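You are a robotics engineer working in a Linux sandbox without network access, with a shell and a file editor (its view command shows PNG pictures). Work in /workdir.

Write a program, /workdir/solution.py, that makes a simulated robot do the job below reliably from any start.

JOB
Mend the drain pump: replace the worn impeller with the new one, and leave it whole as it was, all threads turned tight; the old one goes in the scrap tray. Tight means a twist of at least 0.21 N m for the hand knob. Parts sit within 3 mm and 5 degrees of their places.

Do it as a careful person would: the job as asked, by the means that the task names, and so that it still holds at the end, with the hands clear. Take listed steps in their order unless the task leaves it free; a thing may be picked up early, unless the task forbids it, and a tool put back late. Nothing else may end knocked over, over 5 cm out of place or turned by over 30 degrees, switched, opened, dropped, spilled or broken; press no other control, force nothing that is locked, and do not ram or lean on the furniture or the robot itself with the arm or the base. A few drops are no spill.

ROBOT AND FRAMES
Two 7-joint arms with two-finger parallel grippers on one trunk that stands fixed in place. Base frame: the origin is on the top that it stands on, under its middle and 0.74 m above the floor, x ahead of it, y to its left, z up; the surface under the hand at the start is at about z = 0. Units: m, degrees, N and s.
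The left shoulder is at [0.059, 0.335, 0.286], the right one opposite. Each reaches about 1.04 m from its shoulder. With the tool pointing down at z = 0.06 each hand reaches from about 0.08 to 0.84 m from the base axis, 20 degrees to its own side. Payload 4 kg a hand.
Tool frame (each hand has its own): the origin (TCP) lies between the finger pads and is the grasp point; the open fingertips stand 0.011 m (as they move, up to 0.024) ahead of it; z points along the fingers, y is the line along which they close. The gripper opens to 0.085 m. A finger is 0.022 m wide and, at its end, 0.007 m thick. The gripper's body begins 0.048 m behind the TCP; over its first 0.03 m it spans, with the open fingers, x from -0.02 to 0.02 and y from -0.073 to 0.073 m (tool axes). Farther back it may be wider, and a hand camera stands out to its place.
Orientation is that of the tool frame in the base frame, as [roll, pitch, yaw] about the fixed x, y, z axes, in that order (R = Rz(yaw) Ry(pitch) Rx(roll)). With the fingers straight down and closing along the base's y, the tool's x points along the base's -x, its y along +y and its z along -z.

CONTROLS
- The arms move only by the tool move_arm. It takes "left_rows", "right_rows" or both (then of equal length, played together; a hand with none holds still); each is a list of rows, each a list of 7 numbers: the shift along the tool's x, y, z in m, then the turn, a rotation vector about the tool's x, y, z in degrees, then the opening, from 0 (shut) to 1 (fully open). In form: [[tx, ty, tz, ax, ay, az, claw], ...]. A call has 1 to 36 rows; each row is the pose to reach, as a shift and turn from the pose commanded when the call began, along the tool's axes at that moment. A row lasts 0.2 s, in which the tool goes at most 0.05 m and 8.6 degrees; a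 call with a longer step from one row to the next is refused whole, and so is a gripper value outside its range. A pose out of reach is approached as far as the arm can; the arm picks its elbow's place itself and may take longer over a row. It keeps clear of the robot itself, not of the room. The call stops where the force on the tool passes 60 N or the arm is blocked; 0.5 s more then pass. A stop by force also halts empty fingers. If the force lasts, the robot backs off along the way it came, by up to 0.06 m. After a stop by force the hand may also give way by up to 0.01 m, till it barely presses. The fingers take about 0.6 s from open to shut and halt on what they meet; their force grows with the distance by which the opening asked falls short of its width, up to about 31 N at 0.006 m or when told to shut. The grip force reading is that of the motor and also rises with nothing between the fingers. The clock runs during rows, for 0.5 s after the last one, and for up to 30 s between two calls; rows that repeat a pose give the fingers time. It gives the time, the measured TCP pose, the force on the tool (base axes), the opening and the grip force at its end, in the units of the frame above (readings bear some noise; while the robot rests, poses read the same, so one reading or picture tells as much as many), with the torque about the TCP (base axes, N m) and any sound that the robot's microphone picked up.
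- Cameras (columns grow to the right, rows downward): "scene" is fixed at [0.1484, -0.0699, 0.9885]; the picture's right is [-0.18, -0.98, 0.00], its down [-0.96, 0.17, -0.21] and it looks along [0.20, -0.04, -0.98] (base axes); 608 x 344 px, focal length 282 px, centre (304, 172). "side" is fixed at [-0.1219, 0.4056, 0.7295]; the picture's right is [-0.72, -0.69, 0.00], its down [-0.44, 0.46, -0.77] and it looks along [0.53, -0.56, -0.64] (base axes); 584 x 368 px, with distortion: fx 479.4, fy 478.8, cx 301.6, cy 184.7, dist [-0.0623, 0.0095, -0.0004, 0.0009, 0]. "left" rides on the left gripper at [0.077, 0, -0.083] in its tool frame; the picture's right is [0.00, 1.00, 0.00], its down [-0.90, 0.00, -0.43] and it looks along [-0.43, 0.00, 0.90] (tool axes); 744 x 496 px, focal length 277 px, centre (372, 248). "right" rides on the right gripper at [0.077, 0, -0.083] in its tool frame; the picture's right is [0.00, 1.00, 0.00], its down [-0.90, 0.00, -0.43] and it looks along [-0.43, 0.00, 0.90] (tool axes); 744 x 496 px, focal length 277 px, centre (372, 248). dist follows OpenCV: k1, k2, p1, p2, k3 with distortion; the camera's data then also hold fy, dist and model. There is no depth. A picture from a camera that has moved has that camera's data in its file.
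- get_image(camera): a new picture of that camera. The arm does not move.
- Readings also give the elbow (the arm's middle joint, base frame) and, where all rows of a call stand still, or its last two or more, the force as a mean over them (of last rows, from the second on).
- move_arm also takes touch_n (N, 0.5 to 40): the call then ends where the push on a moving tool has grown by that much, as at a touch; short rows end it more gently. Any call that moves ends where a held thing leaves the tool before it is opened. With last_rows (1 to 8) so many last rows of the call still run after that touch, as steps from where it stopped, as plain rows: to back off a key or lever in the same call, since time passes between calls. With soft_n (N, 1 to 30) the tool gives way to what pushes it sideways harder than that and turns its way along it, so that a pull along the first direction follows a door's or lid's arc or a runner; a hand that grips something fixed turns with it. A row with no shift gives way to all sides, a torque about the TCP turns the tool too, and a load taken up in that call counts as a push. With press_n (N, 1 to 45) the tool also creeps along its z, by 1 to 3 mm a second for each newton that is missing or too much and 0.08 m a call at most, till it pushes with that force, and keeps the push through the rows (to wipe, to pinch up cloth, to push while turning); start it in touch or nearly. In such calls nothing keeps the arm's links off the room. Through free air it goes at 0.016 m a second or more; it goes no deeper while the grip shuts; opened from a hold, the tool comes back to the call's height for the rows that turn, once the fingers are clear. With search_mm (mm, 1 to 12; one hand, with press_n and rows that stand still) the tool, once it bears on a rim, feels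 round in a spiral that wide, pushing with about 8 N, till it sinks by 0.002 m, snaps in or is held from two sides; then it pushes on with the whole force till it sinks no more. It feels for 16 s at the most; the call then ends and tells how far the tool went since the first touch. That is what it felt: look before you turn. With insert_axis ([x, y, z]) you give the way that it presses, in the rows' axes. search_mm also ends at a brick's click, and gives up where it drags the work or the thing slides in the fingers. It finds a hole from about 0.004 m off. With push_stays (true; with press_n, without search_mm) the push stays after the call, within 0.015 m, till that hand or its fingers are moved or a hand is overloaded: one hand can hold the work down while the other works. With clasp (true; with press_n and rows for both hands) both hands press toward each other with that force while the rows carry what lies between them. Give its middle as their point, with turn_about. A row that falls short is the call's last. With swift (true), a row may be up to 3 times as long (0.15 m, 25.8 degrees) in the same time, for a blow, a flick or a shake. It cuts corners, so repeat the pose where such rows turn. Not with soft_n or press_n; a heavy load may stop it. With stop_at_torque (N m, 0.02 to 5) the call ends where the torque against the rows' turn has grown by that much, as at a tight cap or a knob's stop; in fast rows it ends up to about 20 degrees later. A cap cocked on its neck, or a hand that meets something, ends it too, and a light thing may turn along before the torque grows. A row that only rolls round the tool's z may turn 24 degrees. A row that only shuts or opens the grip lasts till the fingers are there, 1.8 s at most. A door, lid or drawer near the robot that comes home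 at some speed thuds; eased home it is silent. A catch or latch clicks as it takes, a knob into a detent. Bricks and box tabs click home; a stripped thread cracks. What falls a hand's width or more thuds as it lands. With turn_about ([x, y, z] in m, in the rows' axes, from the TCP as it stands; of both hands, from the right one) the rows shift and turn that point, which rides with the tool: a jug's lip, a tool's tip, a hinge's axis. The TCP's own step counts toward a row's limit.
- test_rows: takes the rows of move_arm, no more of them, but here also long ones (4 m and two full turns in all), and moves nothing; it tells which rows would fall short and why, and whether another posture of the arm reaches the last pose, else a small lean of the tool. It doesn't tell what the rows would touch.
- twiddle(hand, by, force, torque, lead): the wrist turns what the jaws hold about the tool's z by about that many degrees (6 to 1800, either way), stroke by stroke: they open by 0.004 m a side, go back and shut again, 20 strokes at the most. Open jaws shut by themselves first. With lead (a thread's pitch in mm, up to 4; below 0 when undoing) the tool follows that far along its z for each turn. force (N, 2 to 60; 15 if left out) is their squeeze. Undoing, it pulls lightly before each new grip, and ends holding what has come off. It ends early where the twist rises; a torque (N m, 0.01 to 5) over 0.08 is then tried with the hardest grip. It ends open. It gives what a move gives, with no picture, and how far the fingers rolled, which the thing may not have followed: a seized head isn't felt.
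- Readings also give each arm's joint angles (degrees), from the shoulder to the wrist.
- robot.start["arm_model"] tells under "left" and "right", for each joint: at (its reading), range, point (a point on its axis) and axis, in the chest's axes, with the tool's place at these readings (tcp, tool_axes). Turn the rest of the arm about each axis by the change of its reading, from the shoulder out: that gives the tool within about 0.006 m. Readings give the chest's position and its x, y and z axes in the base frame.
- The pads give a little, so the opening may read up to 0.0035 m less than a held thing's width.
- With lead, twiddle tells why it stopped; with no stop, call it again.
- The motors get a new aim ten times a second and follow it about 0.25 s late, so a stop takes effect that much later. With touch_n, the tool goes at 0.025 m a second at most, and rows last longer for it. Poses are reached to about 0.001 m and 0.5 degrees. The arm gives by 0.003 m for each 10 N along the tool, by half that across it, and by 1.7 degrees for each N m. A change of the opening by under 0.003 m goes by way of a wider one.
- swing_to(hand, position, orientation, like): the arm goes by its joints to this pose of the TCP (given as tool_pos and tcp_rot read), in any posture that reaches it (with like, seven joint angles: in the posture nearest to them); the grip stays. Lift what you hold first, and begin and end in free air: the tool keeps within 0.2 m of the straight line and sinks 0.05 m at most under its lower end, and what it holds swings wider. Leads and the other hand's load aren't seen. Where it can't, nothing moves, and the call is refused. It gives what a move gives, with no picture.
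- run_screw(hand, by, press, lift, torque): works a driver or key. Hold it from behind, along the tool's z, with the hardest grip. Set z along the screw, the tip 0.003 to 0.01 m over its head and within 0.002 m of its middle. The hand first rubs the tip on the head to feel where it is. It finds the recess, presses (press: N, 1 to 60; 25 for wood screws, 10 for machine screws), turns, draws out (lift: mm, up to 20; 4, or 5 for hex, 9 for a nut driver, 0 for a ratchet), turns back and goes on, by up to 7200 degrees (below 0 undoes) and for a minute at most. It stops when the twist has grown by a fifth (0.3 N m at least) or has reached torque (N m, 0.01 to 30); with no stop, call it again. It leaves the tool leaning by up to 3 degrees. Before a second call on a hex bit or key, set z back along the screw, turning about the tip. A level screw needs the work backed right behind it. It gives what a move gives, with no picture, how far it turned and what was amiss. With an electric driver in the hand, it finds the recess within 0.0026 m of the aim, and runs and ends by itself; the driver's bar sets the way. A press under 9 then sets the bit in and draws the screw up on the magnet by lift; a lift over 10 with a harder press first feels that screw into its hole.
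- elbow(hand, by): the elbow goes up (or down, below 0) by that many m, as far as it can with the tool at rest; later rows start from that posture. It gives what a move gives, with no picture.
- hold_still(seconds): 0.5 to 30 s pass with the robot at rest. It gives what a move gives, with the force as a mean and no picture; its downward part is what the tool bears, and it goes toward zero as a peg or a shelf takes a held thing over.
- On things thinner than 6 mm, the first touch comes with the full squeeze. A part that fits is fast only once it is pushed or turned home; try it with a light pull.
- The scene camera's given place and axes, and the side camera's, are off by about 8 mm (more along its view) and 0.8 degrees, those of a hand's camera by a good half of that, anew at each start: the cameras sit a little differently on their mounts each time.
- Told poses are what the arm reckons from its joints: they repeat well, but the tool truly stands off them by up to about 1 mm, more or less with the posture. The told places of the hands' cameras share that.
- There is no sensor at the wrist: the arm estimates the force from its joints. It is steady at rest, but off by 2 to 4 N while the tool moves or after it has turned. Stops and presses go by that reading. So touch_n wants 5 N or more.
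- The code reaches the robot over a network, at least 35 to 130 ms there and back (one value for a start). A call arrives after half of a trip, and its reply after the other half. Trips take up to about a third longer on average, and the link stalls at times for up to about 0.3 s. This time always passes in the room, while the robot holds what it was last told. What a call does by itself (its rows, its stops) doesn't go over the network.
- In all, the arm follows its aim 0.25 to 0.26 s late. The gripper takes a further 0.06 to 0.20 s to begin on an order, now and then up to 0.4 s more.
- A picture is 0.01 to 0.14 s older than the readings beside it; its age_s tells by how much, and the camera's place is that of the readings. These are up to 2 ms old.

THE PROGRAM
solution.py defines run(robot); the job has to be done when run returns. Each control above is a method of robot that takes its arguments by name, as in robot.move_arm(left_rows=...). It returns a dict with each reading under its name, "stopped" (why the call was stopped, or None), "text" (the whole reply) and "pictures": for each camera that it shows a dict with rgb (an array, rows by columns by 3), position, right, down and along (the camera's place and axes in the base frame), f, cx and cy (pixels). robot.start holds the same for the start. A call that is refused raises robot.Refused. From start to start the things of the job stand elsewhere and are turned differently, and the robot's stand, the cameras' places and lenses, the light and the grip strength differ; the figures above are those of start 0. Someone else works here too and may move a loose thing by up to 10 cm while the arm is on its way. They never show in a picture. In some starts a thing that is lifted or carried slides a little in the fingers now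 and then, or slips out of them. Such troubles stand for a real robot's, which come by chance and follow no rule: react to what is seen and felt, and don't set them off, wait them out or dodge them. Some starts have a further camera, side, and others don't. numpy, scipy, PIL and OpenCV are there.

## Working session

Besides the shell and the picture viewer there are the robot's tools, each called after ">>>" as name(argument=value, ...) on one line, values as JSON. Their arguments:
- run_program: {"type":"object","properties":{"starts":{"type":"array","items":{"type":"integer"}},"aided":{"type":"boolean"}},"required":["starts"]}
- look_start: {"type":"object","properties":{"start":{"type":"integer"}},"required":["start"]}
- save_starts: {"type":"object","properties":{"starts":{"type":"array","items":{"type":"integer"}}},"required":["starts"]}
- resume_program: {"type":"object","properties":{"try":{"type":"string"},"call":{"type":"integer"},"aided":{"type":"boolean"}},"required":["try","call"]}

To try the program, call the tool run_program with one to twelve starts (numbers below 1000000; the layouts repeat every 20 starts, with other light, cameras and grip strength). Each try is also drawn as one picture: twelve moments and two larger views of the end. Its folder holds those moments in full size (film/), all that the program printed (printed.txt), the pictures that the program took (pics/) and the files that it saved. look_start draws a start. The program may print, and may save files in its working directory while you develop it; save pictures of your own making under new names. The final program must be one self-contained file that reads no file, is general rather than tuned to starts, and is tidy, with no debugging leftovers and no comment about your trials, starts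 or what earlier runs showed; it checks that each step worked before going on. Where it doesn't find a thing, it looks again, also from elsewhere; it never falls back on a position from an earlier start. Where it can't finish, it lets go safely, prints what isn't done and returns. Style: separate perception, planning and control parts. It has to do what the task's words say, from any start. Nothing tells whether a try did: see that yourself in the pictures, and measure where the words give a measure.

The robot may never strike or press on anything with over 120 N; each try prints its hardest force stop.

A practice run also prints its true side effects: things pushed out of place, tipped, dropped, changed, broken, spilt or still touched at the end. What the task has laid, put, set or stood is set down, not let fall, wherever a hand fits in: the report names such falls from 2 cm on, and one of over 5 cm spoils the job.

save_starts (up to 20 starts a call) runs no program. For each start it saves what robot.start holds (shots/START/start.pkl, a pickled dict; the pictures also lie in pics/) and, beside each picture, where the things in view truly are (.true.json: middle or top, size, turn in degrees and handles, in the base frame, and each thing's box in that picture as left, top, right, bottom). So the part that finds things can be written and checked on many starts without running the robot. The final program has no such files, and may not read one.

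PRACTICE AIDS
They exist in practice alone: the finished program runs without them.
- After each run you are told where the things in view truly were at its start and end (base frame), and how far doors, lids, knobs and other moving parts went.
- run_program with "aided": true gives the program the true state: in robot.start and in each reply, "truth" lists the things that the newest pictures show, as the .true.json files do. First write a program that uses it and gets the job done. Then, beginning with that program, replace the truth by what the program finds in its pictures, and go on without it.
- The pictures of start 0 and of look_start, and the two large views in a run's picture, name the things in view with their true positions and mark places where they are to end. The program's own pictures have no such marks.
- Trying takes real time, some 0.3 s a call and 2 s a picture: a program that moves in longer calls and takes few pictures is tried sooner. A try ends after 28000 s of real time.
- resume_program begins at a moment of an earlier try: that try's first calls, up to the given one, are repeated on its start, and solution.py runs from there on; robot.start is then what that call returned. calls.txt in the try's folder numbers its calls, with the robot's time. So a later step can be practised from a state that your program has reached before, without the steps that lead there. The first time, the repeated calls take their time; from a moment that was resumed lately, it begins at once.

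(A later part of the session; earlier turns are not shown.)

```bash
cd /workdir && cat src/c_vision* src/d_scene*
```

```text
# ======================================================================================
# Perception
# ======================================================================================

BY_CHANCE, CONVINCING = 0.25, 0.42
HOPS = np.array([0.002, 0.002, 0.003, 5, 5, 5])


class Mount:
    """How a camera sits on its hand: the told place in the tool frame, and that place's error."""

    DOUBT = np.array([0.004, 0.004, 0.008, 0.5, 0.5, 0.5])

    def __init__(self, picture, tool):
        axes = np.array([picture[key] for key in ("right", "down", "along")]).T
        self.told = np.linalg.inv(tool) @ pose_of(picture["position"], axes=turned(rotvec_of(axes)))
        self.error = np.zeros(6)


def sample(image, pixels):
    """Bilinear values at pixels (..., 2)."""
    grid = pixels.reshape(len(pixels), -1, 2).astype(np.float32)
    values = cv2.remap(image, grid, None, cv2.INTER_LINEAR, borderMode=cv2.BORDER_REPLICATE)
    return values.reshape(pixels.shape[:-1] + image.shape[2:])


def edge_field(tones):
    """Each pixel's edge direction as a doubled-angle vector, of length 1 for a clear edge."""
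    logs = np.log(tones + 30)
    dx = cv2.Scharr(logs, cv2.CV_32F, 1, 0, scale=1 / 32)
    dy = cv2.Scharr(logs, cv2.CV_32F, 0, 1, scale=1 / 32)
    xx, yy, xy = (dx * dx).sum(axis=2), (dy * dy).sum(axis=2), (dx * dy).sum(axis=2)
    return np.dstack([xx - yy, 2 * xy]) / (xx + yy + 0.04 ** 2)[..., None]


def doubled(normals):
    return np.c_[normals[:, 0] ** 2 - normals[:, 1] ** 2, 2 * normals[:, 0] * normals[:, 1]]


def hues_beside_wood(tones):
    """How much warmer and how much redder each pixel is than the table in the same picture."""
    logs = np.log(tones + 8)
    hues = logs[..., :1] - logs[..., [2, 1]]
    wooden = (hues[..., 0] > 0.3) & (hues[..., 1] < 0.35) & (tones[..., 0] > 60)
    return np.ascontiguousarray(hues - (np.median(hues[wooden], axis=0) if wooden.any() else 0))


def ramp(value, none, full):
    return np.clip((value - none) / (full - none), 0, 1)


def greyness(hues):
    return ramp(hues[..., 0], -0.08, -0.24) * ramp(hues[..., 0], -0.9, -0.7)


def blueness(hues):
    return ramp(hues[..., 0], -0.6, -0.8)


def redness(hues):
    return ramp(hues[..., 1], 0.12, 0.3)


def brownness(hues):
    return ramp(hues[..., 0], -0.2, -0.05) * ramp(hues[..., 1], 0.45, 0.3)


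class Look:
    """How a thing is recognised: its shape, its tint, and one level outline as a landmark.

    The landmark repeats after a turn by period (0 if it is round); sides picks a part of it.
    rests lists how the thing may lie after a fall: the tilt of its axis, and its spin about that.
    """

    def __init__(self, shape, tint, landmark, period, sides=None, rests=()):
        self.shape, self.tint, self.period, self.rests = shape, tint, period, [(0, 0), *rests]
        self.height = landmark.corners[:, 2].max()
        used = np.isin(landmark.side_of, sides or landmark.side_of)
        self.ring, self.outward = landmark.ring[used], landmark.outward[landmark.side_of[used]]
        self.radius = np.linalg.norm(self.ring, axis=1).max()
        self.cell = max(0.0015, self.radius / 60)
        self.inside = np.insert(self.ring - 2.5 * self.cell * self.outward, 2, landmark.corners[:, 2].mean(), axis=1)

    def template(self, yaw):
        axes = pose_of(yaw=yaw)[:2, :2]
        ring, outward = self.ring @ axes.T / self.cell, self.outward @ axes.T
        half = int(self.radius / self.cell) + 4
        template = np.zeros((2 * half + 1, 2 * half + 1, 3), np.float32)
        for shift, layers, value in ((0, slice(2), doubled(outward)), (-2, 2, 1), (2, 2, -1)):
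            i, j = (np.round(ring + shift * outward).astype(int) + half).T
            np.add.at(template, (j, i, layers), value)
        return template / len(ring)

    def template_yaws(self):
        return np.arange(0, self.period or 1, np.degrees(2 * self.cell / self.radius))


class View:
    """One picture with its camera, and the bodies known to stand in its way."""

    def __init__(self, picture, tool, mount, screens):
        self.rgb = np.asarray(picture["rgb"], np.float32)
        self.tones = cv2.GaussianBlur(self.rgb, (0, 0), 0.7)
        self.field = edge_field(self.tones)
        self.hues = hues_beside_wood(self.tones)
        self.focal, self.middle = picture["f"], np.array([picture["cx"], picture["cy"]]) - 0.5
        self.tool, self.mount, self.screens = tool, mount, screens

    @property
    def pose(self):
        return self.tool @ self.mount.told @ nudged(np.eye(4), self.mount.error)

    def behind(self, bodies):
        view = copy.copy(self)
        view.screens = self.screens + bodies
        return view

    def project(self, points):
        local = apply(np.linalg.inv(self.pose), points)
        return self.middle + self.focal * local[..., :2] / np.maximum(local[..., 2:], 1e-3)

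    def shows(self, points):
        pixels = self.project(points)
        seen = np.all((pixels > 3) & (pixels < np.array(self.rgb.shape[1::-1]) - 4), axis=1)
        for shape, pose in self.screens:
            seen[seen] = shape.exits(pose, points[seen], self.pose[:3, 3], 0.0015) == 0
        return seen

    def outline(self, shape, pose):
        """The visible edge points of a body: in space, in the picture, and their normals there."""
        points, ways = shape.edges(pose, self.pose[:3, 3])
        seen = self.shows(points)
        points, ways = points[seen], ways[seen]
        pixels = self.project(points)
        run = self.project(points + 1e-4 * ways) - pixels
        run /= np.linalg.norm(run, axis=1, keepdims=True) + 1e-12
        return points, pixels, np.c_[run[:, 1], -run[:, 0]]

    def edge_scores(self, shape, pose, shifts):
        points, _, normals = self.outline(shape, pose)
        if not len(points):
            return np.zeros((len(shifts), 0))
        return (sample(self.field, self.project(points + shifts[:, None])) * doubled(normals)).sum(axis=2)

    def nearest_edges(self, pixels, normals, reach):
        """How far along each normal the likeliest edge lies, and how clear it is (0 to 1)."""
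        steps = np.arange(-reach - 1, reach + 1.25, 0.5)
        profile = sample(self.tones, pixels[:, None] + steps[:, None] * normals[:, None])
        slope = np.linalg.norm(profile[:, 2:] - profile[:, :-2], axis=2)
        before, here, after = slope[:, :-2], slope[:, 1:-1], slope[:, 2:]
        steps = steps[2:-2]
        merit = np.where((here >= before) & (here > after), here, 0) * np.exp(-(steps / reach) ** 2)
        best = np.arange(len(pixels)), merit.argmax(axis=1)
        bend = np.minimum(before[best] - 2 * here[best] + after[best], -1e-6)
        offset = steps[best[1]] + 0.25 * np.clip((before[best] - after[best]) / bend, -1, 1)
        return offset, merit[best] ** 2 / (merit[best] ** 2 + 12.0 ** 2)


def refine(shape, pose, views, doubt, change=np.zeros(6), mount=None):
    """The change of pose that pulls a body's edges onto those in the pictures.

    doubt says how far the pose may be off along and about the base axes.  With a mount, that
    camera's error is adjusted too.
    """
    scale = np.r_[doubt, Mount.DOUBT if mount else np.zeros(6)]
    for reach in (4, 3, 2, 2, 1.5):
        now = nudged(pose, change)
        state = np.r_[change, mount.error if mount else np.zeros(6)] / np.maximum(scale, 1e-12)
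        matrix, vector = np.eye(12), -state
        for view in views:
            points, pixels, normals = view.outline(shape, now)
            if len(points) < 10:
                continue
            offset, clarity = view.nearest_edges(pixels, normals, reach)
            weight = clarity / (1 + (3 * offset / reach) ** 2) ** 2
            local = apply(np.linalg.inv(view.pose), points)
            pull = np.c_[normals, -(normals * local[:, :2]).sum(axis=1) / local[:, 2]] * view.focal / local[:, 2:]
            base_pull = pull @ view.pose[:3, :3].T
            rows = scale * np.c_[base_pull, np.radians(np.cross(points - now[:3, 3], base_pull)),
                                 -pull, -np.radians(np.cross(local, pull))]
            matrix += rows.T @ (weight[:, None] * rows)
            vector += rows.T @ (weight * offset)
        step = scale * np.linalg.solve(matrix, vector)
        change = change + step[:6]
        if mount:
            mount.error = mount.error + step[6:]
    return change


def edge_scores(look, pose, views, shifts=np.zeros((1, 3))):
    """For each shift of the pose and each visible point of the thing's edges, how well the picture bears it out."""
    return np.hstack([view.edge_scores(look.shape, pose, shifts) for view in views])


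def support(look, pose, views):
    return (edge_scores(look, pose, views) - BY_CHANCE).sum()


def agreement(look, pose, views):
    """How well edges and tint bear out the thing at this pose, from 0 to 1."""
    inside = apply(pose, look.inside)
    seen = np.array([view.shows(inside) for view in views])
    tints = np.array([look.tint(sample(view.hues, view.project(inside))) for view in views])
    edges = edge_scores(look, pose, views)
    if seen.any(axis=0).mean() < 0.25 or edges.size < 25:
        return 0.0
    return edges.mean() * ramp(tints[seen].mean(), 0.1, 0.5)


def best_turn(look, pose, views, turns):
    return max((pose @ pose_of(yaw=turn) for turn in turns), key=partial(support, look, views=views))


def fit(look, pose, views, doubt):
    """The best supported pose close to a given one, or None if the thing isn't there."""
    hops = [sign * hop for hop in np.diag(HOPS * (np.array(doubt) >= HOPS)) if hop.any() for sign in (1, -1)]
    change = refine(look.shape, pose, views, doubt)
    for _ in range(4):
        rivals = [change] + [refine(look.shape, pose, views, doubt, change + hop) for hop in hops]
        supports = [support(look, nudged(pose, rival), views) for rival in rivals]
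        if max(supports) <= supports[0] + 0.02 * abs(supports[0]):
            break
        change = rivals[np.argmax(supports)]
    pose = nudged(pose, change)
    return pose if agreement(look, pose, views) >= CONVINCING else None


def plan_view(look, views, grid):
    """Edges and tint at the points of a level grid, averaged over the pictures that show them."""
    coarse = grid[1::3, 1::3]
    layers, count = 0.0, 0.0
    for view in views:
        seen = view.shows(coarse.reshape(-1, 3)).reshape(coarse.shape[:2]).astype(np.float32)
        seen = cv2.resize(seen, grid.shape[1::-1])[..., None]
        pixels = view.project(grid)
        layers += seen * np.dstack([edge_field(sample(view.tones, pixels)), look.tint(sample(view.hues, pixels))])
        count += seen
    return layers / np.maximum(count, 1)


def peaks(score, least, spacing):
    """Row and column of the few highest peaks."""
    for _ in range(6):
        j, i = np.unravel_index(score.argmax(), score.shape)
        if score[j, i] <= least:
            return
        yield j, i
        cv2.circle(score, (int(i), int(j)), spacing, -1.0, -1)


def candidates(look, views, around, span):
    """The likeliest upright poses of a thing within span of a place and level with it."""
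    steps = np.arange(-span - look.radius - 4 * look.cell, span + look.radius + 5 * look.cell, look.cell)
    grid = np.dstack(np.meshgrid(steps, steps, look.height)) + around[:3, 3]
    layers = plan_view(look, views, grid)
    best, best_yaw = -1.0, 0.0
    for yaw in look.template_yaws():
        template = look.template(yaw)
        score = cv2.matchTemplate(layers, template, cv2.TM_CCORR)
        best, best_yaw = np.maximum(best, score), np.where(score > best, yaw, best_yaw)
    for j, i in peaks(best, max(0.5, 0.7 * best.max()), 3):
        x, y = grid[j + len(template) // 2, i + len(template) // 2, :2]
        yield pose_of((x, y, around[2, 3]), best_yaw[j, i])


def find(look, views, around, span, rise=0.0):
    """The pose of a thing within span of a place, or None; rise says how far its height may be off."""
    doubt, poses = (0.01, 0.01, rise, 0, 0, 10), []
    for pose in candidates(look, views, around, span):
        pose = best_turn(look, pose, views, np.arange(0, look.shape.period, look.period or 15))
        poses.append(nudged(pose, refine(look.shape, pose, views, doubt)))
    if not poses:
        return None
    pose = max(poses, key=partial(support, look, views=views))
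    return fit(look, best_turn(look, pose, views, np.arange(0, look.shape.period, look.period or 2)), views, doubt)


def heaps(look, views, around, span):
    """The places within span of a place, and level with it, where edges and the thing's tint crowd."""
    steps = np.arange(-span, span, 0.002)
    grid = np.dstack(np.meshgrid(steps, steps, 0.015)) + around[:3, 3]
    crowding = 0.0
    for view in views:
        layers = plan_view(look, [view], grid)
        layers = cv2.GaussianBlur(np.dstack([np.linalg.norm(layers[..., :2], axis=2), layers[..., 2]]), (0, 0), 6)
        crowding += layers.prod(axis=2)
    crowding -= cv2.GaussianBlur(crowding, (0, 0), 15)
    return [raised(pose_of(grid[j, i]), -0.015) for j, i in peaks(crowding, 0.2 * crowding.max(), 12)]


def find_fallen(look, views, areas):
    """The pose of a thing that may lie any way up in one of the areas (place and span), or None."""
    steps = np.arange(-0.02, 0.021, 0.002)
    shifts = np.array(list(itertools.product(steps, steps, [0.0])))
    rests = [look.shape.resting(pose_of(yaw=heading) @ tipped(tilt) @ pose_of(yaw=spin))
             for tilt, spin in look.rests for heading in range(0, 360 if tilt % 180 else look.shape.period, 9)]
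    poses = []
    for place in (place for area in areas for place in heaps(look, views, *area)):
        scores = np.array([(edge_scores(look, place @ rest, views, shifts) - BY_CHANCE).sum(axis=1) for rest in rests])
        for best in np.argsort(scores.max(axis=1))[-6:]:
            pose = pose_of(shifts[scores[best].argmax()]) @ place @ rests[best]
            poses.append(nudged(pose, refine(look.shape, pose, views, (0.01, 0.01, 0.001, 0, 0, 10))))
    poses = [pose for pose in poses if agreement(look, pose, views) > BY_CHANCE]
    if not poses:
        return None
    pose = best_turn(look, max(poses, key=partial(support, look, views=views)), views, range(0, look.shape.period, 2))
    return fit(look, pose, views, (0.01, 0.01, 0.005, 5, 5, 10) if len(views) > 1 else (0.01, 0.01, 0, 0, 0, 10))


def calibrate(mount, pump, views):
    """Work out the camera's mounting error and the pump's pose from views all round the pump."""
    look = LOOKS["pump"]
    sightings = [(view, find(look, [view], pump, 0.03, rise=0.02)) for view in views]
    sightings = [(view, pose) for view, pose in sightings if pose is not None]
    if len(sightings) < 3:
        return None
    rows = np.vstack([np.c_[np.eye(3, 2), -view.pose[:3, :3]] for view, _ in sightings])
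    solution = np.linalg.lstsq(rows, np.concatenate([pose[:3, 3] for _, pose in sightings]), rcond=None)[0]
    mount.error[:3] += solution[2:]
    pump = max((pose_of(solution[:2], yaw_of(pose)) for _, pose in sightings), key=partial(support, look, views=views))
    for _ in range(3):
        pump = nudged(pump, refine(look.shape, pump, views, (0.01, 0.01, 0, 0, 0, 5), mount=mount))
    return pump if min(agreement(look, pump, [view]) for view in views) >= CONVINCING else None


LOOKS = {
    "pump": Look(PUMP, redness, PUMP.prisms[0], 180),
    "leaflet": Look(LEAFLET, greyness, LEAFLET_FOOT, 360, sides=[1]),
    "scrap tray": Look(TRAY, greyness, TRAY.prisms[0], 90),
    "new impeller": Look(IMPELLER, greyness, IMPELLER.prisms[0], 0, rests=[(121, 0), (121, 45)]),
    "worn impeller": Look(IMPELLER, brownness, IMPELLER.prisms[0], 0, rests=[(121, 0), (121, 45)]),
    "pump housing": Look(HOUSING, greyness, HOUSING.prisms[0], 0, rests=[(90, 112), (90, -112), (121, 90)]),
    "clamp plate": Look(PLATE, redness, PLATE.prisms[0], 180, rests=[(12, 90), (30, 90), (165, 90), (180, 0)]),
    "hand knob": Look(KNOB, blueness, KNOB.prisms[0], 72, rests=[(61, 36), (90, 36), (180, 0)]),
}


TABLE_MIDDLE, TABLE_SPAN = pose_of((0.35, 0.0)), 0.42
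TOPPLED = 45


class Thing:
    """Something on the table.  A part of the pump also has a seat in the pump's frame, and grips
    for when it stands and when it lies."""

    def __init__(self, name, seat=None, *grips):
        self.name, self.look, self.seat, self.grips = name, LOOKS[name], seat, grips
        self.pose = None
        self.seated = False

    @property
    def grip(self):
        return self.grips[0 if tilt_of(self.pose) < TOPPLED else -1]

    @property
    def upright(self):
        return tilt_of(self.pose) < 5

    @property
    def middle(self):
        return apply(self.pose, self.look.shape.middle)

    @property
    def lowest(self):
        return apply(self.pose, self.look.shape.corners)[:, 2].min()


class Scene:
    """Where everything was last seen; load is the part in the hand and held its pose in the tool frame."""

    def __init__(self, columns):
        self.columns = [(COLUMN, pose_of(column)) for column in columns]
        self.pump, self.load, self.held = None, None, None
        self.leaflet, self.tray = Thing("leaflet"), Thing("scrap tray")
        self.new = Thing("new impeller", IMPELLER_SEAT, IMPELLER_GRIP, LYING_IMPELLER_GRIP)
        self.worn = Thing("worn impeller", IMPELLER_SEAT, IMPELLER_GRIP, LYING_IMPELLER_GRIP)
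        self.housing = Thing("pump housing", HOUSING_SEAT, HOUSING_GRIP, LYING_HOUSING_GRIP)
        self.plate = Thing("clamp plate", PLATE_SEAT, PLATE_GRIP)
        self.knobs = [Thing("hand knob", seat, KNOB_GRIP) for seat in KNOB_SEATS]
        self.things = [self.leaflet, self.tray, self.new, self.worn, self.housing, self.plate, *self.knobs]

    def place_pump(self, pose):
        self.pump = pose
        for part in (self.worn, self.housing, self.plate, *self.knobs):
            part.pose, part.seated = self.seat(part), True

    def seat(self, part):
        return self.pump @ part.seat

    def bodies(self, but=None):
        """Shape and pose of all that stands on the table."""
        things = [(thing.look.shape, thing.pose) for thing in self.things if thing not in (but, self.load)]
        return [(shape, pose) for shape, pose in self.columns + [(PUMP_BASE, self.pump)] + things if pose is not None]

    def views_of(self, thing, views):
        return [view.behind(self.bodies(but=thing)) for view in views]

    def note(self, thing, pose):
        """Record a sighting, if there is one, squared up with the table or the seat that bears the thing."""
        if pose is None:
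            return False
        thing.pose, thing.seated = pose, False
        if thing.upright:
            x, y, z = pose[:3, 3]
            thing.pose = pose_of((x, y, z if z > 0.0025 else 0), yaw_of(pose))
        if thing.upright and thing.grips:
            seat = self.seat(thing)
            play = THREAD_LENGTH if thing in self.knobs else 0.0
            if apart(pose, seat) < 0.004 and -0.0045 < pose[2, 3] - seat[2, 3] < 0.0045 + play:
                thing.pose, thing.seated = pose_of(seat[:3, 3], yaw_of(pose)), True
        return True

    def sight(self, thing, views):
        """Look for an upright thing where it was, in its seat and all over the table; tell if it was found."""
        views = self.views_of(thing, views)
        places = [(self.seat(thing), 0.006)] if thing.grips else []
        if thing.pose is not None:
            places = [(thing.pose, 0.012)] + places + [(at_height(thing.pose, 0), 0.13)]
        return any(self.note(thing, find(thing.look, views, around, span, rise=0.005 * (around[2, 3] > 0.01)))
                   for around, span in places + [(TABLE_MIDDLE, TABLE_SPAN)])

    def sight_fallen(self, part, views):
        """Look for a part that lies any way up on the table or on the pump."""
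        areas = [(TABLE_MIDDLE, TABLE_SPAN)] + [(raised(self.pump, ledge), 0.07) for ledge in LEDGES]
        return self.note(part, find_fallen(part.look, self.views_of(part, views), areas))

    def examine(self, part, views):
        """Make out from several sides just how a sighted part lies."""
        place = pose_of(part.middle[:2])
        floors = (0, *LEDGES) if apart(place, self.pump) < 0.09 else (0,)
        areas = [(raised(place, floor), 0.02 + part.look.shape.radius / 2) for floor in floors]
        return self.note(part, find_fallen(part.look, self.views_of(part, views), areas))

    def has_moved(self, part, view):
        views = self.views_of(part, [view])
        if views[0].shows(apply(part.pose, part.look.inside)).mean() < 0.4:
            return False
        pose = fit(part.look, part.pose, views, (0.003, 0.003, 0, 0, 0, 4))
        return pose is None or apart(pose, part.pose) > 0.003

    def sight_load(self, view):
        """See how far the load has slid down or spun between the fingers."""
        look, views = self.load.look, self.views_of(self.load, [view])
        slid = [raised(view.tool @ self.held, by) for by in np.arange(-0.014, 0.007, 0.002)]
        pose = max(slid, key=partial(support, look, views=views))
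        pose = best_turn(look, pose, views, np.linspace(-2, 2, 21) * self.load.grip.spin)
        pose = fit(look, pose, views, (0.0003, 0.0003, 0.004, 0, 0, self.load.grip.spin))
        if pose is not None:
            self.held = np.linalg.inv(view.tool) @ pose

    def sits_true(self, part):
        turn = wrap(yaw_of(part.pose) - yaw_of(self.seat(part)), part.look.shape.period)
        return part.seated and (part in (self.new, *self.knobs) or abs(turn) < 4)

    def looks_whole(self, views):
        pose = fit(LOOKS["pump"], self.pump, views, (0.003, 0.003, 0.003, 0, 0, 4))
        return (pose is not None and apart(pose, self.pump) < 0.003
                and all(self.sight(part, views) and self.sits_true(part) for part in (self.plate, *self.knobs)))

    def on_pump(self, part):
        return part.lowest > LEDGES[0] / 2

    def in_tray(self, part):
        x, y, _ = apply(np.linalg.inv(self.tray.pose), part.middle)
        return max(abs(x), abs(y)) < 0.04 and part.lowest < 2 * TRAY_FLOOR

    def bare(self, points, views):
        """Whether each point looks like plain table top in most of the pictures that show it."""
        votes = [view.shows(points) * (brownness(sample(view.hues, view.project(points))) - 0.5) for view in views]
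        return np.sum(votes, axis=0) > 0
```

```bash
cd /workdir && cat src/e_planning* src/f_control*
```

```text
# ======================================================================================
# Planning
# ======================================================================================

CARRY_HEIGHT = 0.20
LOOKOUTS = [hand_down((0.30, y, 0.33), yaw) for y, yaw in ((-0.12, 0), (0.12, 0), (0.15, 180), (-0.15, 180))]
PARKING = (0.36, 0.50, 0.42)
DETOURS = sorted(itertools.product(np.arange(-3, 4) * 0.04, np.arange(4) * 0.06), key=np.linalg.norm)
WRIST_RANGE = 165
STROKE = 288


class Setback(Exception):
    """A step didn't work out."""


def rounds_of(pump):
    """Tool poses from which the camera sees the pump from four sides and from straight above."""
    sides = [hand_down((0, 0, 0.175), yaw) for yaw in (0, -90, -180, -270)]
    return [at_height(pump, 0) @ pose for pose in [hand_down((0.035, 0, 0.175), 0, -25)] + sides]


class Planner:
    """Chooses routes, grasps and places that the arm reaches and where the hand has room."""

    def __init__(self, scene, arm):
        self.scene, self.arm = scene, arm

    def room(self, points, but=None):
        return min(shape.distance(pose, points).min() for shape, pose in self.scene.bodies(but))

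    def route(self, goal):
        """The legs of the way to goal: up, across and down, unless it lies straight above or below."""
        start, turn = self.arm.aim, self.arm.turn_to(goal)
        if apart(start, goal) < 0.012 and np.linalg.norm(rotvec_of(np.linalg.inv(start) @ goal)) < 20 and abs(turn) < 20:
            return [line(start, goal, turn)]
        height = max(CARRY_HEIGHT, start[2, 3], goal[2, 3])
        up, over = at_height(start, height), at_height(goal, height)
        across = line(up, over, turn, step=0.02 if self.scene.load else 0.04)
        return [line(start, up) if height > start[2, 3] + 0.002 else [], self.detour(up, across), line(over, goal)]

    def detour(self, start, poses):
        """A straight leg, bowed aside or upward as far as hand and load need to pass what is in the way."""
        outline = np.vstack([hand_shape(self.arm.opening).corners, WRIST.skin()])
        if self.scene.load:
            outline = np.vstack([outline, apply(self.scene.held, self.scene.load.look.shape.corners)])
        aside = np.cross((0, 0, 1), poses[-1][:3, 3] - start[:3, 3]) / max(apart(start, poses[-1]), 0.1)
        bow = np.sin(np.linspace(0, np.pi, len(poses) + 1)[1:])
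        wanted = min(0.02, 0.9 * self.room(np.vstack([apply(pose, outline) for pose in (start, poses[-1])])))
        for side, up in DETOURS:
            bowed = [raised(pose_of(share * side * aside) @ pose, share * up) for share, pose in zip(bow, poses)]
            if all(self.room(apply(pose, outline)) >= wanted for pose in bowed[:-1]):
                return bowed
        return poses

    def choose(self, options, opening, part):
        """Of (tool pose, cost) pairs, the pose that is cheapest once room and turning are counted in."""
        hand = np.vstack([hand_shape(opening).skin(), WRIST.skin()])
        ranked = []
        for tool, cost in options:
            points = apply(tool, hand)
            room = self.room(points, but=part)
            if room > -0.002 and points[:, 2].min() > 0 and abs(self.arm.twist(tool)) < WRIST_RANGE:
                ranked.append((cost + 3000 * max(0, 0.015 - room) + abs(self.arm.turn_to(tool)) / 30, tool))
        ranked.sort(key=lambda entry: entry[0])
        return next((tool for _, tool in ranked if self.arm.reaches(self.route(tool))), None)

    def grasp(self, part):
        """The tool's pose for taking a part; it leans only where no upright grasp will do."""
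        grip, pads = part.grip, 0.018
        for lean in (0, 10, 20, 30):
            options = [(part.pose @ hand_down((0, 0, grip.height - pads), yaw, way) @ pose_of((0, 0, -pads)),
                        abs(wrap(yaw, part.look.shape.period)) * grip.spin / 30)
                       for yaw in grip.yaws for way in {lean, -lean}]
            tool = self.choose(options, grip.opening, part)
            if tool is not None:
                return tool
        raise Setback(f"the hand can't get at the {part.name}")

    def stud_grasp(self, knob, twist):
        """The tool's pose on the flats of a knob on its stud, with the wrist near this twist."""
        position = raised(self.scene.seat(knob), THREAD_LENGTH + knob.grip.height)[:3, 3]
        yaw = yaw_of(self.arm.upright(position, twist))
        return hand_down(position, yaw + wrap(yaw_of(knob.pose) - yaw, knob.grip.yaws.step))

    def delivery(self, place, turns):
        """The tool's pose that has the load at a place, turned by any of these angles."""
        options = [(place @ pose_of(yaw=turn) @ np.linalg.inv(self.scene.held), 0) for turn in turns]
        return self.choose(options, self.scene.load.grip.opening, self.scene.load)

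    def into_seat(self):
        part = self.scene.load
        tool = self.delivery(self.scene.seat(part), np.arange(0, 360, part.look.shape.period))
        if tool is None:
            raise Setback(f"the {part.name} can't be fitted with this grasp")
        return tool

    def into_tray(self):
        tool = self.delivery(at_height(self.scene.tray.pose, TRAY_FLOOR), range(0, 360, 30))
        if tool is None:
            raise Setback("the hand can't get at the scrap tray")
        return tool

    def free_spots(self, views):
        """Bare places for the load near the pump and well within reach, the best first."""
        radius = self.scene.load.look.shape.radius
        spots = np.array(list(itertools.product(np.arange(0.14, 0.52, 0.01), np.arange(-0.4, 0.4, 0.01), [0.0])))
        gap = np.min([shape.level_distance(pose, spots) for shape, pose in self.scene.bodies()], axis=0) - radius
        crowd = np.min([shape.level_distance(pose, spots) for shape, pose in self.scene.columns], axis=0)
        reach = np.linalg.norm(spots[:, :2] - self.arm.shoulder, axis=1)
        bare = np.mean([self.scene.bare(spots + (x, y, 0), views) for x, y in circle(radius, corners=8)], axis=0)
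        cost = (np.linalg.norm(spots - self.scene.pump[:3, 3], axis=1) + 0.3 * ramp(gap, 0.035, 0.01)
                + 0.2 * ramp(crowd, 0.16, 0.08) + 0.4 * ramp(abs(reach - 0.46), 0.13, 0.24) + 0.5 * (1 - bare))
        return spots[gap > 0.01][np.argsort(cost[gap > 0.01])[:60:3]]

    def onto_table(self, views):
        for spot in self.free_spots(views):
            tool = self.delivery(pose_of(spot, yaw_of(self.scene.pump)), range(0, 360, 45))
            if tool is not None:
                return tool
        raise Setback(f"there is no free spot for the {self.scene.load.name}")


# ======================================================================================
# Control
# ======================================================================================

WIDE_OPEN = 0.085
MOST_ROWS = 36


class Arm:
    """One arm.  Rows count from the pose last commanded, which is kept as aim."""

    def __init__(self, robot, hand):
        self.robot, self.hand, self.reply = robot, hand, robot.start
        model = robot.start["arm_model"][hand]
        self.shoulder = np.array(model["point"][0][:2])
        self.wrist_sense = -np.sign(np.dot(model["axis"][6], model["tool_axes"][2]))
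        self.aim, self.claw = self.tool, min(self.opening, WIDE_OPEN)
        self.mount = Mount(robot.start["pictures"][hand], self.tool)

    @property
    def tool(self):
        axes = Rotation.from_euler("xyz", self.reply[self.hand + "_tcp_rot"], degrees=True).as_matrix()
        return pose_of(self.reply[self.hand + "_tool_pos"], axes=axes)

    @property
    def opening(self):
        return self.reply[self.hand + "_opening"]

    @property
    def wrist(self):
        return self.wrist_sense * self.reply[self.hand + "_joint angles"][6]

    def upright(self, position, twist):
        """The tool pointing down, with the wrist turned this far from its middle."""
        x, y = np.subtract(position[:2], self.shoulder)
        return hand_down(position, np.degrees(np.arctan2(y, x)) + 180 + twist)

    def twist(self, tool):
        return wrap(yaw_of(tool) - yaw_of(self.upright(tool[:3, 3], 0)))

    def turn_to(self, goal):
        """The turn about the vertical that leads to goal without winding the wrist past its stop."""
        roughly = self.twist(goal) - self.wrist
        return roughly + wrap(yaw_of(goal) - yaw_of(self.aim) - roughly)

    def rows(self, poses, opening):
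        steps = [np.linalg.inv(self.aim) @ pose for pose in poses]
        rows = [np.r_[step[:3, 3], rotvec_of(step), opening / WIDE_OPEN].round(7).tolist() for step in steps]
        return {self.hand + "_rows": rows}

    def reaches(self, legs):
        poses = [pose for leg in legs for pose in leg[::-5][::-1]]
        return self.robot.test_rows(**self.rows(poses, self.claw))["text"].startswith("every row is in reach")

    def play(self, poses, opening=None, **options):
        """Run through the poses; tell whether the last one was reached without a stop."""
        self.claw = self.claw if opening is None else opening
        for first in range(0, len(poses), MOST_ROWS):
            part = poses[first:first + MOST_ROWS]
            self.reply = self.robot.move_arm(**self.rows(part, self.claw), **options)
            self.aim = self.tool if self.reply["stopped"] else part[-1]
            if self.reply["stopped"]:
                return False
        return True

    def follow(self, poses, opening=None):
        if not self.play(poses, opening):
            raise Setback(f"the arm was stopped: {self.reply['stopped']}")

    def travel(self, legs, opening=None):
        """Go along a route through free air, moving the fingers once the hand is up; tell whether it arrived."""
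        goal = legs[-1][-1]
        for leg, claw in zip(legs[:-1], (None, opening)):
            self.follow(leg, claw)
        self.follow(legs[-1] + [goal, goal], opening)
        for _ in range(2):
            if self.is_at(goal, 0.0015, 0.7) or not self.is_at(goal, 0.005, 5):
                break
            self.aim = self.tool
            self.follow(line(self.aim, goal) + [goal, goal])
        arrived = self.is_at(goal, 0.003, 1.5)
        self.aim = goal if arrived else self.tool
        return arrived

    def is_at(self, goal, shift, turn):
        miss = np.linalg.inv(goal) @ self.tool
        return np.linalg.norm(miss[:3, 3]) < shift and np.linalg.norm(rotvec_of(miss)) < turn

    def grip(self, opening):
        self.follow([self.aim], opening)

    def feel(self, height, force, step):
        """Go straight up or down to a height; tell whether nothing was met on the way."""
        goal = at_height(self.aim, height)
        free = self.play(line(self.aim, goal, step=step), touch_n=force)
        self.aim = goal if free else at_height(goal, self.tool[2, 3])
        return free

    def gives(self, by):
        """Pull or push a little, up or down; tell whether the tool came along."""
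        before = at_height(self.aim, self.tool[2, 3])
        self.follow([raised(before, by)] * 2)
        if (self.tool[2, 3] - before[2, 3]) / by > 0.4:
            return True
        self.follow([before])
        return False

    def land(self, lowest):
        """Sink until something bears what the hand holds; tell whether that happened above lowest."""
        while not self.feel(lowest, 6, 0.002):
            if not self.gives(-0.002):
                return True
        return not self.gives(-0.002)

    def wiggle_in(self):
        """Press down and feel round for the way in."""
        self.play([self.aim] * 5, press_n=10, search_mm=3)
        self.aim = self.tool

    def roll(self, turn):
        """Turn the upright hand counter-clockwise, as seen from above."""
        angles = np.linspace(0, turn, int(np.ceil(abs(turn) / 12)) + 1)[1:]
        self.follow([self.aim @ pose_of(yaw=-angle) for angle in angles])

    def twist_tight(self, turn, torque):
        """Turn a knob clockwise; give the angle at which the torque was reached, or None."""
        self.reply = self.robot.twiddle(hand=self.hand, by=turn, force=30, torque=torque, lead=THREAD_PITCH * 1000)
        self.aim, self.claw = self.tool, self.opening
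        if "rose to the torque" not in self.reply["text"]:
            return None
        return float(re.search(r"fingers rolled: (-?[\d.]+)", self.reply["text"]).group(1))

    def view(self):
        picture = self.robot.get_image(camera=self.hand)["pictures"][self.hand]
        return View(picture, self.tool, self.mount, [(hand_shape(self.opening), self.tool)])
```

```bash
cd /workdir && cat src/g_job* && cat devtail.py && cat inject.py
```

```text
# ======================================================================================
# The job
# ======================================================================================

HOVER = 0.045
TIGHT_TORQUE = 0.4
ATTEMPTS = 5


class Repair:
    """The steps of the job.  Each one checks its outcome and can be taken up again after a setback."""

    def __init__(self, robot):
        self.arm, self.idle = Arm(robot, "right"), Arm(robot, "left")
        self.scene = Scene([self.arm.shoulder, self.idle.shoulder, (0, 0)])
        self.planner = Planner(self.scene, self.arm)
        self.table_views = []
        self.wound = {}

    def steps(self):
        scene = self.scene
        yield "find the pump", self.find_pump
        yield "find the scrap tray and the new impeller", self.find_others
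        for number, knob in enumerate(scene.knobs, 1):
            yield f"take off hand knob {number}", partial(self.take_off_knob, knob)
        for part in (scene.plate, scene.housing):
            yield f"take off the {part.name}", partial(self.take_off, part)
        yield "put the worn impeller in the scrap tray", self.scrap
        for part in (scene.new, scene.housing, scene.plate):
            yield f"fit the {part.name}", partial(self.fit, part)
        for number, knob in enumerate(scene.knobs, 1):
            yield f"start hand knob {number} on its stud", partial(self.start_thread, knob)
            yield f"run hand knob {number} down", partial(self.run_down, knob)
        yield "turn both hand knobs tight", self.tighten
        yield "check the finished work", self.inspect

    def go(self, goal, opening=None):
        self.arm.travel(self.planner.route(goal), opening)

    # Looking

    def find_pump(self):
        self.idle.travel(Planner(self.scene, self.idle).route(self.idle.upright(PARKING, self.idle.wrist)))
        for lookout in LOOKOUTS:
            overview = self.view_from(lookout)
            pump = find(LOOKS["pump"], [overview], TABLE_MIDDLE, TABLE_SPAN, rise=0.02)
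            if pump is not None:
                views = [self.view_from(tool) for tool in rounds_of(pump)]
                pump = calibrate(self.arm.mount, at_height(pump, 0), views)
            if pump is not None:
                self.scene.place_pump(pump)
                self.table_views = self.scene.views_of(None, [overview] + views)
                return
        raise Setback("the pump is nowhere to be seen")

    def find_others(self):
        self.scene.sight(self.scene.leaflet, self.table_views)
        for thing in (self.scene.tray, self.scene.new):
            if not self.scene.sight(thing, self.table_views):
                self.search(thing)

    def view_from(self, tool):
        self.go(tool, None if self.scene.load else WIDE_OPEN)
        return self.arm.view()

    def search(self, thing):
        for tool in [at_height(self.arm.aim, max(CARRY_HEIGHT, self.arm.aim[2, 3]))] + LOOKOUTS:
            if self.scene.sight(thing, [self.view_from(tool)]):
                return
        raise Setback(f"the {thing.name} is nowhere to be seen")

    def look_at(self, thing):
        """Bring the thing's pose up to date; tell whether it was seen from here, where it was expected."""
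        expected = thing.pose
        if self.scene.sight(thing, [self.arm.view()]):
            return apart(thing.pose, expected) < 0.003
        self.search(thing)
        return False

    def hover(self, thing, plan, opening=None):
        """Bring the hand over a thing, following it until it stays put; give the pose planned for it."""
        for _ in range(6):
            self.go(raised(plan(), HOVER), opening)
            if self.look_at(thing):
                return plan()
        raise Setback(f"the {thing.name} doesn't stay put")

    # Taking and putting

    def reach(self, part, grasp):
        """Lower the open fingers round a part."""
        self.go(raised(grasp, 0.03), part.grip.opening)
        if not self.arm.feel(grasp[2, 3], 10, 0.005):
            raise Setback(f"the fingers met something on the way to the {part.name}")
        if not part.seated and not self.scene.still_there(part, self.arm.view()):
            raise Setback(f"the {part.name} has moved")

    def holds(self, part):
        return self.arm.claw == 0 and abs(self.arm.opening - part.grip.width) < 0.003

    def shut_on(self, part):
        self.arm.grip(0)
        if not self.holds(part):
            raise Setback(f"the fingers missed the {part.name}")

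    def lift(self, part, held):
        self.scene.load, self.scene.held = part, held
        if not self.arm.feel(self.arm.aim[2, 3] + part.grip.draw, 15, 0.004):
            raise Setback(f"the {part.name} didn't come up freely")

    def take(self, part):
        grasp = self.hover(part, partial(self.planner.grasp, part), part.grip.opening)
        self.reach(part, grasp)
        self.shut_on(part)
        self.lift(part, np.linalg.inv(grasp) @ part.pose)

    def take_upright(self, part):
        """Take a part with the hand upright; one that is awkward to reach is first brought nearer."""
        self.take(part)
        if tilt_of(self.arm.aim) > 2:
            self.put_aside()
            self.take(part)

    def check_load(self):
        if not self.holds(self.scene.load):
            raise Setback(f"the {self.scene.load.name} has slipped out of the fingers")
        self.scene.sight_load(self.arm.view())

    def lower(self, tool, clearance):
        """Lower the load until it is borne, aiming at the place that it has with the tool at this pose.

        Gives how far above that place it came to rest.
        """
        place = tool @ self.scene.held
        self.go(raised(tool, clearance + 0.012))
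        self.check_load()
        tool = place @ np.linalg.inv(self.scene.held)
        self.go(raised(tool, clearance))
        if not self.arm.land(tool[2, 3] - 0.006):
            raise Setback(f"nothing bears the {self.scene.load.name}")
        self.check_load()
        return (self.arm.tool @ self.scene.held)[2, 3] - place[2, 3]

    def release(self, height):
        """Let go of the load, which stands at this height, back off and see where it is."""
        part, self.scene.load = self.scene.load, None
        pose = self.arm.tool @ self.scene.held
        self.scene.note(part, pose_of((*pose[:2, 3], height), yaw_of(pose)))
        self.arm.grip(part.grip.opening)
        self.go(raised(self.arm.aim, HOVER))
        self.look_at(part)

    def put_aside(self):
        if self.lower(self.planner.onto_table(self.table_views), 0.025) > 0.0035:
            raise Setback(f"the {self.scene.load.name} came down on something")
        self.release(0.0)

    # Opening the pump

    def take_off_knob(self, knob):
        if knob.seated:
            grasp = self.hover(knob, partial(self.planner.stud_grasp, knob, -STROKE / 2), knob.grip.opening)
        if knob.seated:
            self.reach(knob, grasp)
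            self.unscrew(knob)
            self.lift(knob, np.linalg.inv(grasp) @ raised(knob.pose, THREAD_LENGTH))
            self.put_aside()

    def unscrew(self, knob):
        grasp = self.arm.aim
        for _ in range(12):
            self.shut_on(knob)
            self.arm.roll(STROKE)
            if self.arm.gives(0.0035):
                return
            self.arm.grip(knob.grip.opening)
            self.arm.roll(-STROKE)
            self.arm.follow([grasp])
        raise Setback("the hand knob doesn't come off")

    def take_off(self, part):
        if part.seated:
            self.take(part)
            self.put_aside()

    def scrap(self):
        worn, tray = self.scene.worn, self.scene.tray
        if not self.scene.in_tray(worn):
            self.take(worn)
            if self.lower(self.hover(tray, self.planner.into_tray), 0.028) > 0.005:
                raise Setback("the worn impeller came down on something")
            if not self.look_at(tray):
                raise Setback("the scrap tray has moved")
            self.release(TRAY_FLOOR)
        if not self.scene.in_tray(worn):
            raise Setback("the worn impeller isn't in the scrap tray")

    # Closing it

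    def fit(self, part):
        self.take_upright(part)
        seat = self.scene.seat(part)[2, 3]
        if self.lower(self.planner.into_seat(), part.grip.draw) > 0.003:
            self.arm.wiggle_in()
            self.check_load()
            if (self.arm.tool @ self.scene.held)[2, 3] > seat + 0.004:
                raise Setback(f"the {part.name} doesn't go into its seat")
        self.release(seat)
        if not self.scene.sits_true(part):
            raise Setback(f"the {part.name} doesn't sit true")

    def start_thread(self, knob):
        self.take_upright(knob)
        stud = raised(self.scene.seat(knob), THREAD_LENGTH + knob.grip.height)
        if abs(self.lower(self.arm.upright(stud[:3, 3], STROKE / 2), knob.grip.draw)) > 0.0045:
            raise Setback("the hand knob missed its stud")
        self.arm.follow([raised(self.arm.aim, -0.0015)])
        self.arm.roll(-STROKE)
        if self.arm.gives(0.0035):
            raise Setback("the thread didn't catch")
        self.wound[knob] = STROKE
        self.release((self.arm.tool @ self.scene.held)[2, 3])

    def run_down(self, knob):
        """Turn a knob on by the length of its thread, so that both meet the plate together."""
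        whole = 360 * THREAD_LENGTH / THREAD_PITCH
        self.reach_for_knob(knob, STROKE / 2)
        while self.wound[knob] < whole:
            turn = min(STROKE, whole - self.wound[knob])
            self.shut_on(knob)
            self.wound[knob] += turn
            self.arm.roll(-turn)
            self.arm.grip(knob.grip.opening)
            if self.wound[knob] < whole:
                self.arm.roll(turn)

    def reach_for_knob(self, knob, twist):
        grasp = self.hover(knob, partial(self.planner.stud_grasp, knob, twist), knob.grip.opening)
        if not knob.seated:
            raise Setback("the hand knob isn't on its stud")
        self.reach(knob, grasp)

    def tighten(self):
        """Tighten the knobs by turns until each, one after the other, takes the torque almost at once."""
        firm = 0
        for knob in self.scene.knobs * 10:
            self.reach_for_knob(knob, 60)
            rolled = self.arm.twist_tight(90, TIGHT_TORQUE)
            firm = firm + 1 if rolled is not None and rolled < 15 else 0
            if firm == len(self.scene.knobs):
                return
        raise Setback("the hand knobs don't come tight")

    def inspect(self):
        scene = self.scene
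        self.go(self.arm.upright((*scene.tray.pose[:2, 3], CARRY_HEIGHT), self.arm.wrist))
        self.look_at(scene.tray)
        self.look_at(scene.worn)
        self.scrap()
        if not scene.looks_whole([self.view_from(tool) for tool in rounds_of(scene.pump)[1:3]]):
            raise Setback("the pump doesn't look whole")

    # After a setback, and at the end

    def recover(self):
        """Get the hand empty and clear, and find again what it has lost."""
        part = self.scene.load
        if part and self.holds(part) and self.arm.feel(max(CARRY_HEIGHT, self.arm.aim[2, 3]), 20, 0.005):
            view = self.arm.view()
            for thing in self.scene.things:
                if thing not in (part, self.scene.leaflet) and not thing.seated:
                    self.scene.sight(thing, [view])
            self.put_aside()
            return
        self.let_go()
        if part:
            self.scene.note(part, pose_of(self.arm.aim[:2, 3]))
            self.search(part)

    def lay_down(self):
        """Stand the load on the table without any check, as a last resort."""
        tool = self.planner.onto_table(self.table_views)
        self.go(raised(tool, HOVER))
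        self.arm.land(tool[2, 3] - 0.015)

    def withdraw(self):
        self.let_go()
        self.go(LOOKOUTS[0], WIDE_OPEN)

    def let_go(self):
        self.scene.load = None
        if self.arm.claw == 0:
            self.arm.grip(min(WIDE_OPEN, self.arm.opening + 0.009))
        self.go(at_height(self.arm.aim, max(CARRY_HEIGHT, self.arm.aim[2, 3])))


def persist(robot, step, recover=None):
    """Try a step until it works; tell whether it did."""
    for attempt in range(ATTEMPTS):
        try:
            if attempt and recover:
                recover()
            step()
            return True
        except (Setback, robot.Refused) as setback:
            print(f"Setback: {setback}")
    return False


def run(robot):
    repair = Repair(robot)
    steps = list(repair.steps())
    while steps and persist(robot, steps[0][1], repair.recover):
        steps.pop(0)
    if repair.scene.load and not persist(robot, repair.recover):
        persist(robot, repair.lay_down)
    persist(robot, repair.withdraw)
    print("Not done: " + "; ".join(name for name, _ in steps) if steps else "The pump is mended.")


# ---- development logging (not part of the final program)
import builtins, pickle, time, traceback
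_run = run
def run(robot):
    np.set_printoptions(suppress=True); log = open('log.txt', 'w'); DATA = []; S = {'truth': None, 't': 0}
    def say(*a): builtins.print('%6.1f' % S['t'], *a, file=log, flush=True)
    def both(*a): say(*a); builtins.print('%6.1f' % S['t'], *a)
    globals()['print'] = both
    def P(p): return 'None' if p is None else '(%.1f %.1f %.1f y%.1f t%.0f)' % (*(p[:3, 3] * 1000), yaw_of(p), tilt_of(p))
    def truth(name, near):
        T = [t for t in S['truth'] or [] if t['name'] == name]
        if not T or near is None: return ''
        t = min(T, key=lambda t: np.linalg.norm(np.array(t['centre'][:2]) - near[:2, 3]))
        p = pose_of((*t['centre'][:2], t['foot_top_z'][0]), t['yaw'] + (0 if 'knob' in name else 90))
        p = p @ pose_of((0.0138, 0)) if 'housing' in name else p @ pose_of((-0.0965, 0)) if name == 'leaflet' else p
        return 'err(%.1f %.1f %.1f y%.0f) tilt %s' % (*((near - p)[:3, 3] * 1000), wrap(yaw_of(near) - yaw_of(p), LOOKS[name].shape.period), t['tilt'])
    class Proxy:
        Refused = robot.Refused; start = robot.start
        def __getattr__(s, name):
            def call(**kw):
                r = getattr(robot, name)(**kw)
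                if name == 'test_rows':
                    if not r['text'].startswith('every'): say('   unreachable', r['text'][:150])
                    return r
                if name == 'get_image':
                    S['truth'] = r.get('truth'); r = {**S['last'], **r}
                    DATA.append(dict(tag='/'.join(f.name for f in traceback.extract_stack()[-6:-2]), t=r['t'], cam={k: v for k, v in r['pictures']['right'].items() if k != 'rgb'}, pos=np.array(r['right_tool_pos']), R=Rotation.from_euler('xyz', r['right_tcp_rot'], degrees=True).as_matrix(), op=r['right_opening'], truth=S['truth'], hand='right'))
                    return r
                S['t'] = r['t']; S['last'] = {k: v for k, v in r.items() if k != 'pictures'}
                who = [f.name for f in traceback.extract_stack()[:-1] if f.name not in ('play', 'follow', 'wrapped')][-1]
                say('     ', who, len(kw.get('right_rows', [])), np.round(np.array(r['right_tool_pos']) * 1000, 1), r['right_tcp_rot'], 'F', r['right_force'], 'op', r['right_opening'], 'q7', r['right_joint angles'][6], *[x[:110] for x in r['text'].split('\n') if not x.startswith(('left', 'right', 'chest', 't:'))])
                return r
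            return call
    def hook(cls, name, after):
        f = getattr(cls, name)
        def wrapped(self, *a, **k):
            t = time.process_time(); r = f(self, *a, **k); say('  ', name, *after(self, r, *a), 'pic', len(DATA) - 1, '%.1fs' % (time.process_time() - t)); return r
        setattr(cls, name, wrapped)
    hook(Scene, 'sight', lambda s, r, th, v: (th.name, r, P(th.pose), 'seated' * th.seated, truth(th.name, th.pose), 'a%.2f' % agreement(th.look, th.pose, s.views_of(th, v)) if r else ''))
    hook(Scene, 'note', lambda s, r, th, p: (th.name, P(p), truth(th.name, p)))
    hook(Scene, 'sight_load', lambda s, r, v: (s.load.name, P(v.tool @ s.held), truth(s.load.name, v.tool @ s.held), 'a%.2f' % agreement(s.load.look, v.tool @ s.held, s.views_of(s.load, [v]))))
    hook(Scene, 'looks_whole', lambda s, r, v: (r, 'a%.2f' % agreement(LOOKS['pump'], s.pump, v)))
    hook(Scene, 'still_there', lambda s, r, th, v: (th.name, r, truth(th.name, th.pose), 'a%.2f' % agreement(th.look, th.pose, s.views_of(th, [v]))))
    hook(Scene, 'place_pump', lambda s, r, p: (P(p),))
    hook(Planner, 'choose', lambda s, r, *a: (P(r),))
    hook(Repair, 'lower', lambda s, r, *a: ('%.1f' % (r * 1000),))
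    hook(Repair, 'find_pump', lambda s, r: (S.update(error=s.arm.mount.error, told=s.arm.mount.told, pump=s.scene.pump), s.arm.mount.error))
    steps = Repair.steps
    def noisy(self):
        for name, f in steps(self):
            yield name, (lambda name=name, f=f: (say('==', name), f()))
    Repair.steps = noisy
    try: _run(Proxy())
    except Exception: both(traceback.format_exc())
    finally: pickle.dump(DATA, open('data.pkl', 'wb')); S.pop('truth'); pickle.dump(S, open('state.pkl', 'wb')); log.close()


# ---- development only: lets the load fall on purpose
class Drop: rows = None; scene = None; rng = None
_play = Arm.play
def play(self, poses, opening=None, **opt):
    if Drop.rows is not None and Drop.scene.load and self.claw == 0 and opening is None and not opt and poses:
        if Drop.rows < min(len(poses), 30):
            poses = poses[:Drop.rows + 4]; poses = poses + [poses[-1]] * 2
            rows = self.rows(poses, 0)
            for row in rows['right_rows'][Drop.rows:]: row[6] = (Drop.scene.load.grip.width + 0.008) / WIDE_OPEN
            self.reply = self.robot.move_arm(**rows); self.aim = poses[-1]; Drop.rows = None
            self.reply = self.robot.hold_still(seconds=1.5)
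            raise Setback("dropped on purpose")
        Drop.rows = max(0, Drop.rows - len(poses))
    return _play(self, poses, opening, **opt)
Arm.play = play
```

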